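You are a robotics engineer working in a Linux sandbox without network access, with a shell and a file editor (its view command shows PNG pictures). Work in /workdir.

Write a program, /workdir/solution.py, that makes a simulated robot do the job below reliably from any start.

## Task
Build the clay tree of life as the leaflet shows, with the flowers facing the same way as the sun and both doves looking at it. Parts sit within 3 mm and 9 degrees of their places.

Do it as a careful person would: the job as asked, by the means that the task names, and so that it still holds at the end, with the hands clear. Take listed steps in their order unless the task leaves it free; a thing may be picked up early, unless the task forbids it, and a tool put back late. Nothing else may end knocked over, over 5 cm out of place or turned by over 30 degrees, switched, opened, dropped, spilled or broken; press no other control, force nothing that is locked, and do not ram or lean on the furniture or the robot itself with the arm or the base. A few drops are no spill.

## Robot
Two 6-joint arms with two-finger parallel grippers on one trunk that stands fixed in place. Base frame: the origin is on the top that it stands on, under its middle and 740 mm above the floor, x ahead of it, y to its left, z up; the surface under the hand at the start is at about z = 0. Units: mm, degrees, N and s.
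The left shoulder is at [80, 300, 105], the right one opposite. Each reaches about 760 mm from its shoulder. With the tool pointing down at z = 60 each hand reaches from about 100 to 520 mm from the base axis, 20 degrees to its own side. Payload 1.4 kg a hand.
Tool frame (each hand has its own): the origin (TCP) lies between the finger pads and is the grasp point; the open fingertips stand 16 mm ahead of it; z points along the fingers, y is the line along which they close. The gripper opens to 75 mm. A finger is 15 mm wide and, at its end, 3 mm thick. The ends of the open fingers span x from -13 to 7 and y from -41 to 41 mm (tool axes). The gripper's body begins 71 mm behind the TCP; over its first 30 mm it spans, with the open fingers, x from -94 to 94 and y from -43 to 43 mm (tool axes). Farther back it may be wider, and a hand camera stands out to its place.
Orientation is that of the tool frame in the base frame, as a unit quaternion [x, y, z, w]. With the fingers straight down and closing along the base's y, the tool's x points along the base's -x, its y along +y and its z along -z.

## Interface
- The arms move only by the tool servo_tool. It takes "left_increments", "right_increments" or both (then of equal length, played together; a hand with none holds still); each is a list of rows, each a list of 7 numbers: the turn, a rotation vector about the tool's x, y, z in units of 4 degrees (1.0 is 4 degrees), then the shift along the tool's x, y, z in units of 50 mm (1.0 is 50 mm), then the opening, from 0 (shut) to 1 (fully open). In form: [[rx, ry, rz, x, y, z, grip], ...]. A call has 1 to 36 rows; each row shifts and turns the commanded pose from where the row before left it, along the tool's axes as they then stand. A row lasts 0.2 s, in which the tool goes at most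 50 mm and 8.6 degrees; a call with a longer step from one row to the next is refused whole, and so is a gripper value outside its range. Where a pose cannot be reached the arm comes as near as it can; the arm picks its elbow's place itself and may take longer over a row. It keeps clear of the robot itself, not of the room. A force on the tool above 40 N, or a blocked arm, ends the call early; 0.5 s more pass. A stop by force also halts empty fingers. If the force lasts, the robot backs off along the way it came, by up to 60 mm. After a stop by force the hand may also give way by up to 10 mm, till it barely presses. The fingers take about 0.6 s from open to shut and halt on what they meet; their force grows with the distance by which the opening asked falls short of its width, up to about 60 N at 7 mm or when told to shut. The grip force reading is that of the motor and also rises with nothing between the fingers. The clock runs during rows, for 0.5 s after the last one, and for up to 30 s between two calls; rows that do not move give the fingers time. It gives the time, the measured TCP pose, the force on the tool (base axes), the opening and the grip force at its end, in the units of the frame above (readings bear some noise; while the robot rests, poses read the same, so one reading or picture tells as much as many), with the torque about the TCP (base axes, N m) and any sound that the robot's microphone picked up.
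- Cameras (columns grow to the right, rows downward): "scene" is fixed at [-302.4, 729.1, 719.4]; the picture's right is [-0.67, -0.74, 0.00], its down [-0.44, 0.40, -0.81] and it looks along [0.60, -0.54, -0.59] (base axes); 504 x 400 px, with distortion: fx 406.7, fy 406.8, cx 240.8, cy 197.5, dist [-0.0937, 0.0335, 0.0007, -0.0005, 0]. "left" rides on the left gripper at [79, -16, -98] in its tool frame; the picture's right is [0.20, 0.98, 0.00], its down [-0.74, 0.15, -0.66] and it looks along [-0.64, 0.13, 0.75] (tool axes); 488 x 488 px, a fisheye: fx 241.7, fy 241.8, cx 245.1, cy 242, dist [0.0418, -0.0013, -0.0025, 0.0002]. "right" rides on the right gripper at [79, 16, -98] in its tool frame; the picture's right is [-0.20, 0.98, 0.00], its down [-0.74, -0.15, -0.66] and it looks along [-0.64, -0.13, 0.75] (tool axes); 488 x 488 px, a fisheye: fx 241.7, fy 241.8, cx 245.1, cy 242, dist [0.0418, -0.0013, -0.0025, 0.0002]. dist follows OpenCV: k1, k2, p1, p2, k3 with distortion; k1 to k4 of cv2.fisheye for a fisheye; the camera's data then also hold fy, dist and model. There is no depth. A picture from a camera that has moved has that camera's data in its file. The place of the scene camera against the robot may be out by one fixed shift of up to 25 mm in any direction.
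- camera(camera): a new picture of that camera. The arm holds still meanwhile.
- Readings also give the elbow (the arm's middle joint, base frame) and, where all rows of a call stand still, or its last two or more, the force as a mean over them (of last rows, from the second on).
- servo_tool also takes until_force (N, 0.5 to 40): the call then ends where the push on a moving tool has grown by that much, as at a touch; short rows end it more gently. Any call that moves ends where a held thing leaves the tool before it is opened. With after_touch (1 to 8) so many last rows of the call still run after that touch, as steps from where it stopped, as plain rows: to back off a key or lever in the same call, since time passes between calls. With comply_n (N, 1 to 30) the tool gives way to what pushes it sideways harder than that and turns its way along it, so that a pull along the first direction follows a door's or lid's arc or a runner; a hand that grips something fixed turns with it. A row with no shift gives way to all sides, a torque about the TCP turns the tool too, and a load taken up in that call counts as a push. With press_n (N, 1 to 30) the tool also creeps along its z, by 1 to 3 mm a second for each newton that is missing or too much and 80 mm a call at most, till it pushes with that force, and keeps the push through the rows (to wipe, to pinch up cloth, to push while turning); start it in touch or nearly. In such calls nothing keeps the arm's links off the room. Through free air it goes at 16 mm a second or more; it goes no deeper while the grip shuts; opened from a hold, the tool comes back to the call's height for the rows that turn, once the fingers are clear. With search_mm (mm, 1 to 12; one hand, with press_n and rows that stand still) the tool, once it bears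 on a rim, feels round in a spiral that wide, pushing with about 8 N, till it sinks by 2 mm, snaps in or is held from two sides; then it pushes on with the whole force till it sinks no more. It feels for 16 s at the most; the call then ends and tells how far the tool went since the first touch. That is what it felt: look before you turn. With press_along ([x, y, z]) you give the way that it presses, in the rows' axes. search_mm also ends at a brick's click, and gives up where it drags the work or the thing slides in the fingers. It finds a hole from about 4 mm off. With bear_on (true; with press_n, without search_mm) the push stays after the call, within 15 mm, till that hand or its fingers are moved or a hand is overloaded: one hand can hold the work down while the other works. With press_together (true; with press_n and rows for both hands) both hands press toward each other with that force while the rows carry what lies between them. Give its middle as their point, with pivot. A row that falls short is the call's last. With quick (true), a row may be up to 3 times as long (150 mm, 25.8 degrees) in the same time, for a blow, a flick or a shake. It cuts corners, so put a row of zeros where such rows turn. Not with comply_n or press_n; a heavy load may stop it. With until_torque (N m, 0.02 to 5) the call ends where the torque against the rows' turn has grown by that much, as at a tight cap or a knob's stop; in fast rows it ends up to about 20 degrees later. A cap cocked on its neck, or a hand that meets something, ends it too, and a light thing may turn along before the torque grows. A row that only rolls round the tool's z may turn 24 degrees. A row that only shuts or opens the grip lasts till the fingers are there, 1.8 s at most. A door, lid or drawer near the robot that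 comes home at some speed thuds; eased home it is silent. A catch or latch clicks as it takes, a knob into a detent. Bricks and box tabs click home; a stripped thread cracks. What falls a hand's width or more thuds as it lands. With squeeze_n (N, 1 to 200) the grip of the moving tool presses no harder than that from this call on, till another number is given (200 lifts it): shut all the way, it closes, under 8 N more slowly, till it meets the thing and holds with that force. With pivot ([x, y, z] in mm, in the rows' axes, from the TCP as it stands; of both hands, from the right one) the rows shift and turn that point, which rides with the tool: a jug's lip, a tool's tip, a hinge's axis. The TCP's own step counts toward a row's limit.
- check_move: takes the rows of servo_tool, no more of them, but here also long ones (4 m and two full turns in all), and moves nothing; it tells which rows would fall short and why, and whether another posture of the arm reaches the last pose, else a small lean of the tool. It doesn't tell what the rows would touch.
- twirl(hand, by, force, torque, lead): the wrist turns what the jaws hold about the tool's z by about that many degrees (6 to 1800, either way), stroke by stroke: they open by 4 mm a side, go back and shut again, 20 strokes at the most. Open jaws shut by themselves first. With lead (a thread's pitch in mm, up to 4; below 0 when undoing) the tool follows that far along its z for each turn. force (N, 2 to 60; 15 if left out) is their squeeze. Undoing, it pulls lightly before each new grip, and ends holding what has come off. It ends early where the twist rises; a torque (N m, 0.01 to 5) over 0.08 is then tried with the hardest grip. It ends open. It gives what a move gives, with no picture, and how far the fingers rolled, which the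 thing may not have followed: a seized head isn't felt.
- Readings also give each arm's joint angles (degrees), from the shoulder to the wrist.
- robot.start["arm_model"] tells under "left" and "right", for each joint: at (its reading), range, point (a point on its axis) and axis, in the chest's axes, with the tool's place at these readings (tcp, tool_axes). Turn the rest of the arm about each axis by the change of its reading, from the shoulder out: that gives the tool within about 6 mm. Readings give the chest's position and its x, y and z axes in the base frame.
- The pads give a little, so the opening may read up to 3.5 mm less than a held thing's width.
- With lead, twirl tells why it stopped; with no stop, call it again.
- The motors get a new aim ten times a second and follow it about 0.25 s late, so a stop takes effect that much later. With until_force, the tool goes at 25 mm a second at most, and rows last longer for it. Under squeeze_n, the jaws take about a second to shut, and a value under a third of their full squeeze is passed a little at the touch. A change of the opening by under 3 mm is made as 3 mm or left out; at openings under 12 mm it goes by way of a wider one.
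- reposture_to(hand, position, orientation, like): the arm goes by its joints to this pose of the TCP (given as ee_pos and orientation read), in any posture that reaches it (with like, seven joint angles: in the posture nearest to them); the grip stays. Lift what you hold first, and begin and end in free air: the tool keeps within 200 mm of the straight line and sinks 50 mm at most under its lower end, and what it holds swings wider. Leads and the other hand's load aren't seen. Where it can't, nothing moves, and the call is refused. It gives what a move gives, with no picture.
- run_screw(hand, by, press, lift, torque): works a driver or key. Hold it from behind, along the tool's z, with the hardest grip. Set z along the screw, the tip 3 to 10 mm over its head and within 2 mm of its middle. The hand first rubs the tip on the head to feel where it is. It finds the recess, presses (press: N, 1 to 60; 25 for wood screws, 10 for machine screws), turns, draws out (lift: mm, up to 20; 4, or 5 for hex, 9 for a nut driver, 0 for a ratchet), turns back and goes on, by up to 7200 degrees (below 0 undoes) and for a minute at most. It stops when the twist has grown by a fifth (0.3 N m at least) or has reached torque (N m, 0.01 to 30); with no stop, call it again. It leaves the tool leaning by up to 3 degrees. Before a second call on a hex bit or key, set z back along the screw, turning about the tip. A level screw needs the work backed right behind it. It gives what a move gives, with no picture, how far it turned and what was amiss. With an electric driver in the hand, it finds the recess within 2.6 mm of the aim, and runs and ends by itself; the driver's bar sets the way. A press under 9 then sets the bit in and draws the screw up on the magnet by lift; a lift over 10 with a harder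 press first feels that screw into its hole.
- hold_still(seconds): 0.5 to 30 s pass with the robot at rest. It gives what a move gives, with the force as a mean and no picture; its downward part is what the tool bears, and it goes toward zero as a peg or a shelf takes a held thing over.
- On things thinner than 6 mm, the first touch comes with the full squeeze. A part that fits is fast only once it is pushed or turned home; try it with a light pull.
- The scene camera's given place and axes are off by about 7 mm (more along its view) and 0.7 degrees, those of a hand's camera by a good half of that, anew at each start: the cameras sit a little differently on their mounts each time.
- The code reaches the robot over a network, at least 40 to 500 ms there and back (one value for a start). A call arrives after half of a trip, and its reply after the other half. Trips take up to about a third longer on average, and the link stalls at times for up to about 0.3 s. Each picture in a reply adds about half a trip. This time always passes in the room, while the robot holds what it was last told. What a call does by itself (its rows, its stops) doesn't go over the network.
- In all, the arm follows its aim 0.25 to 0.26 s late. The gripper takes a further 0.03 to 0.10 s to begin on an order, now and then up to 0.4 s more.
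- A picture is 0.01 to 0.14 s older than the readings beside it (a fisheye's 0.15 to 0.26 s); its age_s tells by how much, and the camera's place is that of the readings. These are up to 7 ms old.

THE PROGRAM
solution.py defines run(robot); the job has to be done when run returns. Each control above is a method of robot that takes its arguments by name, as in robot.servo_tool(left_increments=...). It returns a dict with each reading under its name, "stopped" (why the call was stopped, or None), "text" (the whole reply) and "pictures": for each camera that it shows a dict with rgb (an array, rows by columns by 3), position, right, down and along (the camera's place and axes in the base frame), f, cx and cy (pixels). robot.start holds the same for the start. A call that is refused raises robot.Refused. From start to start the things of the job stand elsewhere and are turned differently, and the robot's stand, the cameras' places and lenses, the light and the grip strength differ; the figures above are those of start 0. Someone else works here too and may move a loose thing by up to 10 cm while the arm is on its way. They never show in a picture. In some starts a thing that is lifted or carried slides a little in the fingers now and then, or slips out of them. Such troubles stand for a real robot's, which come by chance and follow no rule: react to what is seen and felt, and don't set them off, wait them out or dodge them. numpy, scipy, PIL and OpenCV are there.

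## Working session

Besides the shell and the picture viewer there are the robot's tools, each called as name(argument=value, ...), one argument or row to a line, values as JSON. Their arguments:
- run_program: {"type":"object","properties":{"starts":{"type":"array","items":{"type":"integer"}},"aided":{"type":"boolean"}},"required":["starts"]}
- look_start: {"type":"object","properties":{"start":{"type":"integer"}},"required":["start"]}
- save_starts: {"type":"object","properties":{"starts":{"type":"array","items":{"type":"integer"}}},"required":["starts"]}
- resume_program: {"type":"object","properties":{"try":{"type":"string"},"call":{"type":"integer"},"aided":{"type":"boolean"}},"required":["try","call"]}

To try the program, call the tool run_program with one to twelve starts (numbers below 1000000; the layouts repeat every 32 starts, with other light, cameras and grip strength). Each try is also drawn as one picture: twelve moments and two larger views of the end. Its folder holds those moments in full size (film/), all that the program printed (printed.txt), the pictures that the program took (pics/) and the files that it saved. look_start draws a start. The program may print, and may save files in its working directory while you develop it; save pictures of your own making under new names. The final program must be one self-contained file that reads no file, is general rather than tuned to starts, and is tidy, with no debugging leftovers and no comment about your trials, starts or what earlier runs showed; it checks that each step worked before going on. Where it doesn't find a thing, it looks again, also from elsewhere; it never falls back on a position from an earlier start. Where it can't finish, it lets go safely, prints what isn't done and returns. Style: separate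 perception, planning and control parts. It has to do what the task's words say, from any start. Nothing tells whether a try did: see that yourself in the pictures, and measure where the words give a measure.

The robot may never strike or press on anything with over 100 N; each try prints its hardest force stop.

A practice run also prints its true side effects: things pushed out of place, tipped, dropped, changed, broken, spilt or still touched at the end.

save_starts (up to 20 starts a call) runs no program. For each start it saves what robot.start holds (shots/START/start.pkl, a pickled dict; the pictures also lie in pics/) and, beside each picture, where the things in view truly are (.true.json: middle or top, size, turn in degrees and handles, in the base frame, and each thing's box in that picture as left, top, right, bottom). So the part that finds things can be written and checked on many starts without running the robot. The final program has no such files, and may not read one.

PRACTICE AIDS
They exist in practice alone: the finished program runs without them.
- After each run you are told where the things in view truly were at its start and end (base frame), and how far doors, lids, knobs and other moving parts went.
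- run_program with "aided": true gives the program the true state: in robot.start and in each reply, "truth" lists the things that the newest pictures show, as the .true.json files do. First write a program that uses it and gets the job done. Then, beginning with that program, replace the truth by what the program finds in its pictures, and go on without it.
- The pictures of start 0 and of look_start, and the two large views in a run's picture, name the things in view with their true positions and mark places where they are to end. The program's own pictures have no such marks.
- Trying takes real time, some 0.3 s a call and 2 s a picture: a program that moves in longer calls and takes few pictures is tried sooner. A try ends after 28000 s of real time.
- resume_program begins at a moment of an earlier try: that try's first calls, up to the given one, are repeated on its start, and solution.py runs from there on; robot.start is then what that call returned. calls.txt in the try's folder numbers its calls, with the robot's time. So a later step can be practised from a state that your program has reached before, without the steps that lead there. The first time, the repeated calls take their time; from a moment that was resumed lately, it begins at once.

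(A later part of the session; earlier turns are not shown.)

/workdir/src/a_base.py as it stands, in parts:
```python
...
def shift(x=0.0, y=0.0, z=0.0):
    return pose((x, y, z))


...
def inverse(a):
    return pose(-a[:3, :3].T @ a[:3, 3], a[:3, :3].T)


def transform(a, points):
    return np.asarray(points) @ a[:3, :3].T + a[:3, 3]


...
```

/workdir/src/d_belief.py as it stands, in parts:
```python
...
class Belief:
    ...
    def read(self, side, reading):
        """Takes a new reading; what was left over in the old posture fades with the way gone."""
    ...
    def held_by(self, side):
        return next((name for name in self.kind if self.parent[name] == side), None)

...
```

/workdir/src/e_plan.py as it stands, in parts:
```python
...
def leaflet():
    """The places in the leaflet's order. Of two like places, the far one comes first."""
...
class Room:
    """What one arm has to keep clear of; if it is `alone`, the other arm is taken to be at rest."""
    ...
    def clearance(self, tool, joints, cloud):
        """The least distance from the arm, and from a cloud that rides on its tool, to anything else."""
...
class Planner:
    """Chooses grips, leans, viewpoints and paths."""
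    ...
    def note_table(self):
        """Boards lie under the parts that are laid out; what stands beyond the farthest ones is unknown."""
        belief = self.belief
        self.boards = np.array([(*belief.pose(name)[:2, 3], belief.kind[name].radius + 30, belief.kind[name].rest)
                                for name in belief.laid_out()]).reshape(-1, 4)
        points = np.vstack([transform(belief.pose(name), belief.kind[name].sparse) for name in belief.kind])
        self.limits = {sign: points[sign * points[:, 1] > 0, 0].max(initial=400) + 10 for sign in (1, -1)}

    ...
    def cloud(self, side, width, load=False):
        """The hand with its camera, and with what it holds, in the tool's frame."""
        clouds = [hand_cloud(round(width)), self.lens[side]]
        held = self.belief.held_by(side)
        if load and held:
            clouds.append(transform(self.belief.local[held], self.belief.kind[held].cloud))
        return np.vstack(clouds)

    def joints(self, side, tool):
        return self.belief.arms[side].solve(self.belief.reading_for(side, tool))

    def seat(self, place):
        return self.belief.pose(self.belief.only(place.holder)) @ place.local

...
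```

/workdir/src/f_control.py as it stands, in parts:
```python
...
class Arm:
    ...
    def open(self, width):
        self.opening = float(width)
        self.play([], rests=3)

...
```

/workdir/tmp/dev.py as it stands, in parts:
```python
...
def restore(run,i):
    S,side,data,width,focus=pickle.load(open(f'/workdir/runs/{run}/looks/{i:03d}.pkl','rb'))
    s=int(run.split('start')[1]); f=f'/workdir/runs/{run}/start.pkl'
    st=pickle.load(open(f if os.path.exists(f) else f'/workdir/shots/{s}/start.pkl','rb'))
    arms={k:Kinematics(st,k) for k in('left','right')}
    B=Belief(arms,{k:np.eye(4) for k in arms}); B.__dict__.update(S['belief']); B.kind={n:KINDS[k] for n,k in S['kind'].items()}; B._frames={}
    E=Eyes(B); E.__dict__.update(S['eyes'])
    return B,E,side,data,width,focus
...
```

View /workdir/tmp/o.png

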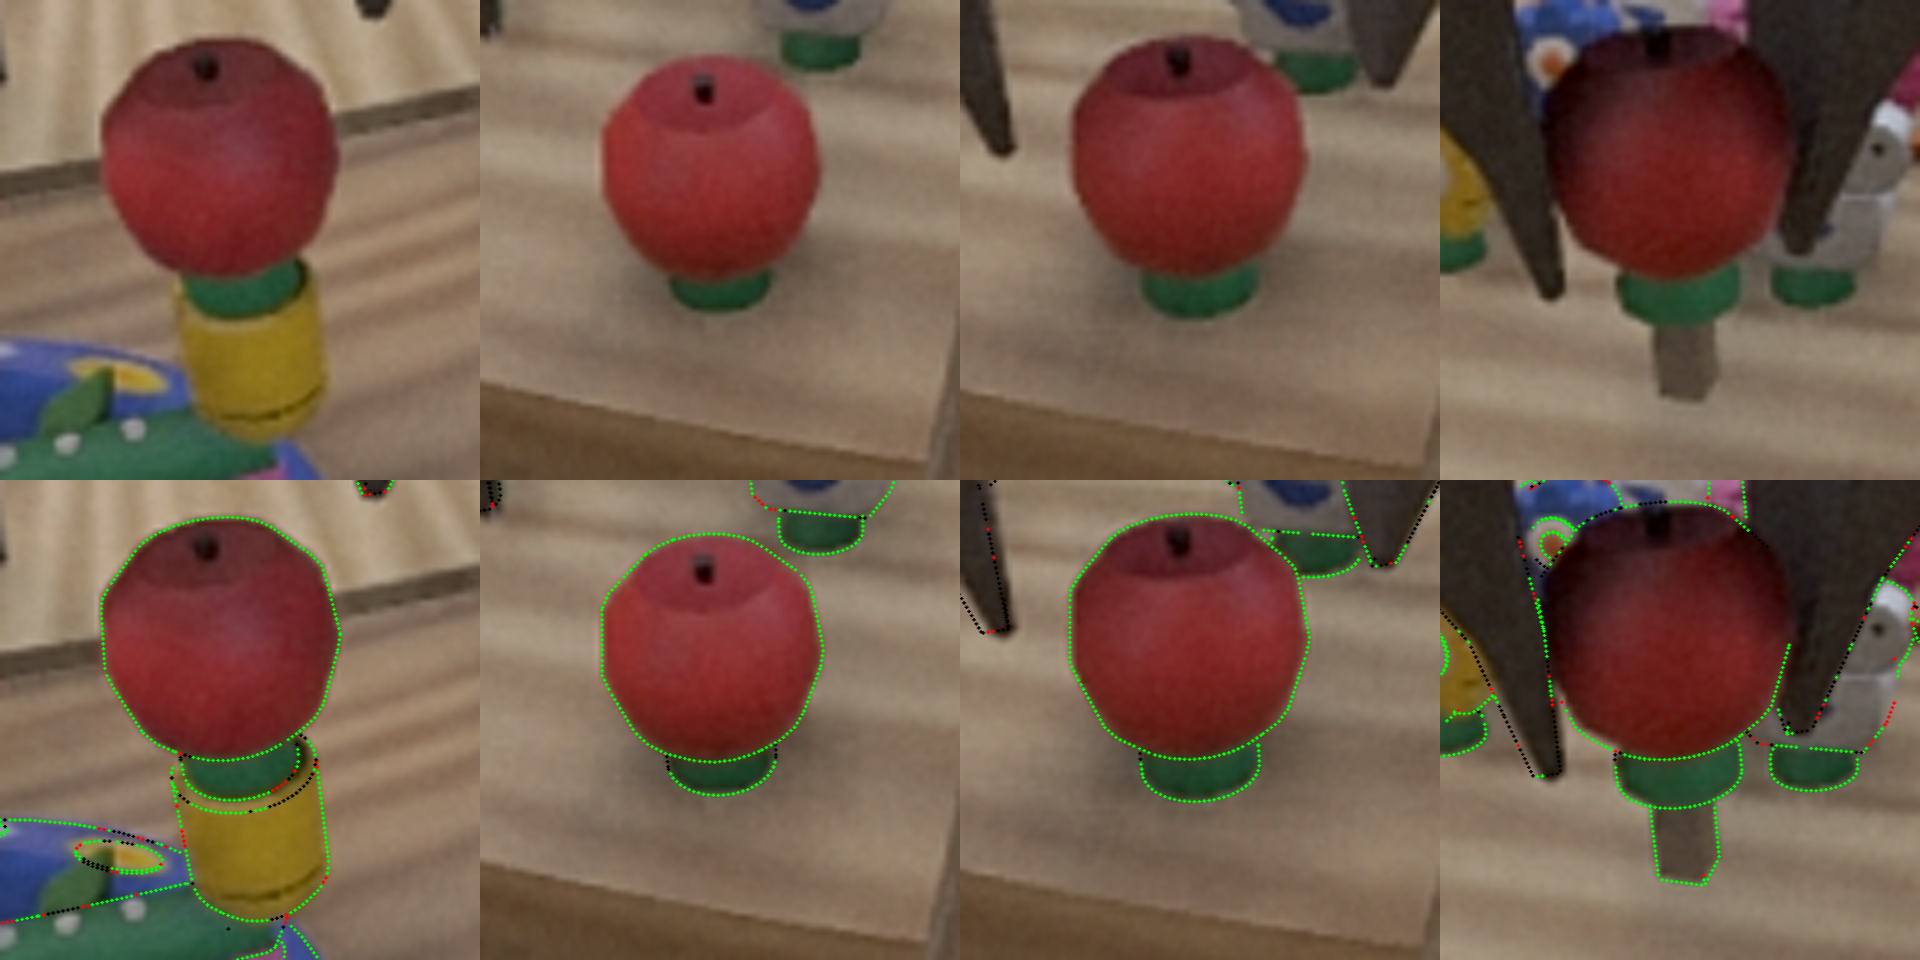

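```bash
cd /workdir; awk '/^116 FILL/{on=1} on{if(/line_up/&&p)print p2 "\n" p3; p=p2; p2=p3; p3=substr($0,1,140)}' runs/020_start7/log.txt | grep -v look | grep -B0 "F " | awk 'NR%2==1' ; tail -12 runs/020_start7/log.txt | cut -c1-140; cat > tmp/t10.py <<'E'
exec(open('tmp/dev.py').read())
B,E,side,data,w,fo=restore('020_start7',34); P=Planner(B); P.note_table()
n=B.held_by(side); pl=leaflet()[2]
for h in (14,4,0):
    tool=P.seat(pl)@shift(z=h)@inverse(B.local[n]); j,m=P.joints(side,tool); print(np.degrees(j),m)
    room=Room(P,side); cl=P.cloud(side,27); d=room.parts.query(transform(tool,cl))[0]; k=d.argmin(); print(h,room.clearance(tool,j,cl),d[k],cl[k],transform(tool,cl[k]))
print(np.degrees(B.arms[side].limits).T)
E
python tmp/t10.py; ls runs/020_start7 runs/020_start7/film
```

```text
152    r lag -1.6,1.5,-2.6 F -2,1,4 w 27.3 tip 1.8,-2.1,-9.3 lean -0.9,0.5 yaw -0.0 
170    r lag -2.6,-1.9,-2.0 F -5,1,6 w 27.3 tip 3.3,1.6,-10.8 lean -1.7,-0.1 yaw 0.1 
189    r lag -2.2,2.2,-1.3 F -2,0,3 w 27.3 tip 2.7,-2.7,-10.6 lean -1.1,0.3 yaw -0.9 
210    r lag -2.3,-2.3,-2.3 F -2,4,4 w 27.3 tip 2.9,2.0,-10.7 lean -1.8,-0.0 yaw 0.9 
235    r lag -2.5,-0.6,-1.7 F -3,-2,-0 w 27.3 tip 2.9,0.3,-9.2 lean -1.2,0.1 yaw -0.1 
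251    r lag -2.6,-0.0,-2.0 F -4,-2,0 w 27.3 tip 2.9,-0.2,-8.5 lean -1.0,-0.0 yaw 0.3 
269    r lag -2.7,3.7,-2.6 F -6,1,5 w 27.3 tip 3.5,-4.3,-11.9 lean -1.4,0.7 yaw -0.8 
287    r lag -2.7,-0.4,-1.0 F 0,2,0 w 27.3 tip -0.1,-0.2,-3.6 lean -4.8,5.1 yaw -0.1 
288    r lag -3.1,0.3,0.2 F 0,4,0 w 27.3 tip 1.1,-1.9,-7.0 lean -2.7,3.1 yaw -0.3 
289    r lag -3.1,-1.0,-2.2 F -2,4,2 w 27.3 tip 2.6,-0.6,-7.1 lean -1.1,0.6 yaw 0.3 
289 push_home
290    r lag -4.9,-2.4,-4.5 F -2,-1,0 w 27.3 tip 2.9,-0.5,-6.9 lean -0.8,0.5 yaw 0.2 
291    r lag -5.4,-3.7,-5.1 F -3,-2,0 w 27.3 tip 2.3,-0.6,-8.4 lean -0.8,0.6 yaw 0.5 
292    r lag -5.4,-3.7,-6.5 F -4,-2,2 w 27.3 tip 2.2,-0.7,-8.3 lean -0.8,0.7 yaw 0.5 
293    r lag -6.4,-5.1,-8.0 F -4,2,7 w 27.3 tip 2.2,-0.5,-9.1 lean -1.1,0.4 yaw 0.7 
294    r lag -6.4,-5.3,-8.4 F -3,3,9 w 27.3 tip 2.1,-0.4,-9.4 lean -1.1,0.3 yaw 0.7 
295    r lag -3.1,-0.3,-2.5 F -3,-1,-0 w 27.3 tip 3.4,0.1,-7.5 lean -1.1,0.2 yaw 0.4 
296    r lag -2.7,0.3,-1.5 F -0,-3,-0 w 27.3 tip 3.0,-0.0,7.5 lean -0.5,-0.1 yaw -0.1 
296 TROUBLE in plug the apple would not go in
[ 75.34  32.37  68.84  56.65 108.83  36.27] 16.162968276551055
14 15.517090676662995 15.517090676662995 [-75.  -17.5 -46. ] [251.22 148.09 177.11]
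[ 75.35  32.32  71.19  54.36 108.83  36.28] 17.825681639885204
4 8.953662140216995 8.953662140216995 [  7.  -13.2  16.1] [209.95 129.23  74.68]
[ 75.35  32.32  72.08  53.46 108.83  36.28] 18.475581800616833
0 5.498606508669495 5.498606508669495 [  7.  -13.2  16.1] [209.94 129.22  70.68]
[[-148.  -88.    2.  -88.    2. -118.]
 [ 173.  118.  175.   88.  178.  118.]]
runs/020_start7:
calls.txt
film
film.png
log.txt
looks
pics
printed.txt
solution.py
start.pkl
state_116.pkl
state_22.pkl
state_77.pkl

runs/020_start7/film:
00_0s.png
01_46s.png
02_78s.png
03_106s.png
04_144s.png
05_180s.png
06_220s.png
07_275s.png
08_350s.png
09_434s.png
10_511s.png
11_628s.png
```

```bash
cd /workdir; cat runs/020_start7/printed.txt | tail -5; python - <<'E'
from PIL import Image
a=[Image.open(f'/workdir/runs/020_start7/film/{n}.png') for n in ('08_350s','11_628s')]; print(a[0].size)
w,h=a[0].size; o=Image.new('RGB',(2*w,h)); [o.paste(x,(i*w,0)) for i,x in enumerate(a)]; o=o.resize((1800,int(900*h/w))); o.save('/workdir/tmp/o.png')
E
sed -n '160,172p' runs/020_start7/calls.txt | cut -c1-250
```

```text
TROUBLE in plug the apple would not go in
Stopped, since the apple would not go in. Not done: apple, pink flower, pink flower, candle, candle, bead, teal bough, yellow flower, yellow flower, blue flower, blue flower, bead, crown, dove, dove
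calls 296 looks 45 real 623 cpu 70
(640, 400)
160 394.3 s servo_tool
161 395.6 s servo_tool
162 397.0 s servo_tool
163 399.2 s servo_tool
164 401.4 s servo_tool
165 403.1 s servo_tool
166 404.9 s servo_tool
167 406.2 s servo_tool
168 408.0 s servo_tool
169 409.6 s servo_tool
170 412.3 s servo_tool
171 415.5 s servo_tool
172 417.3 s servo_tool
```

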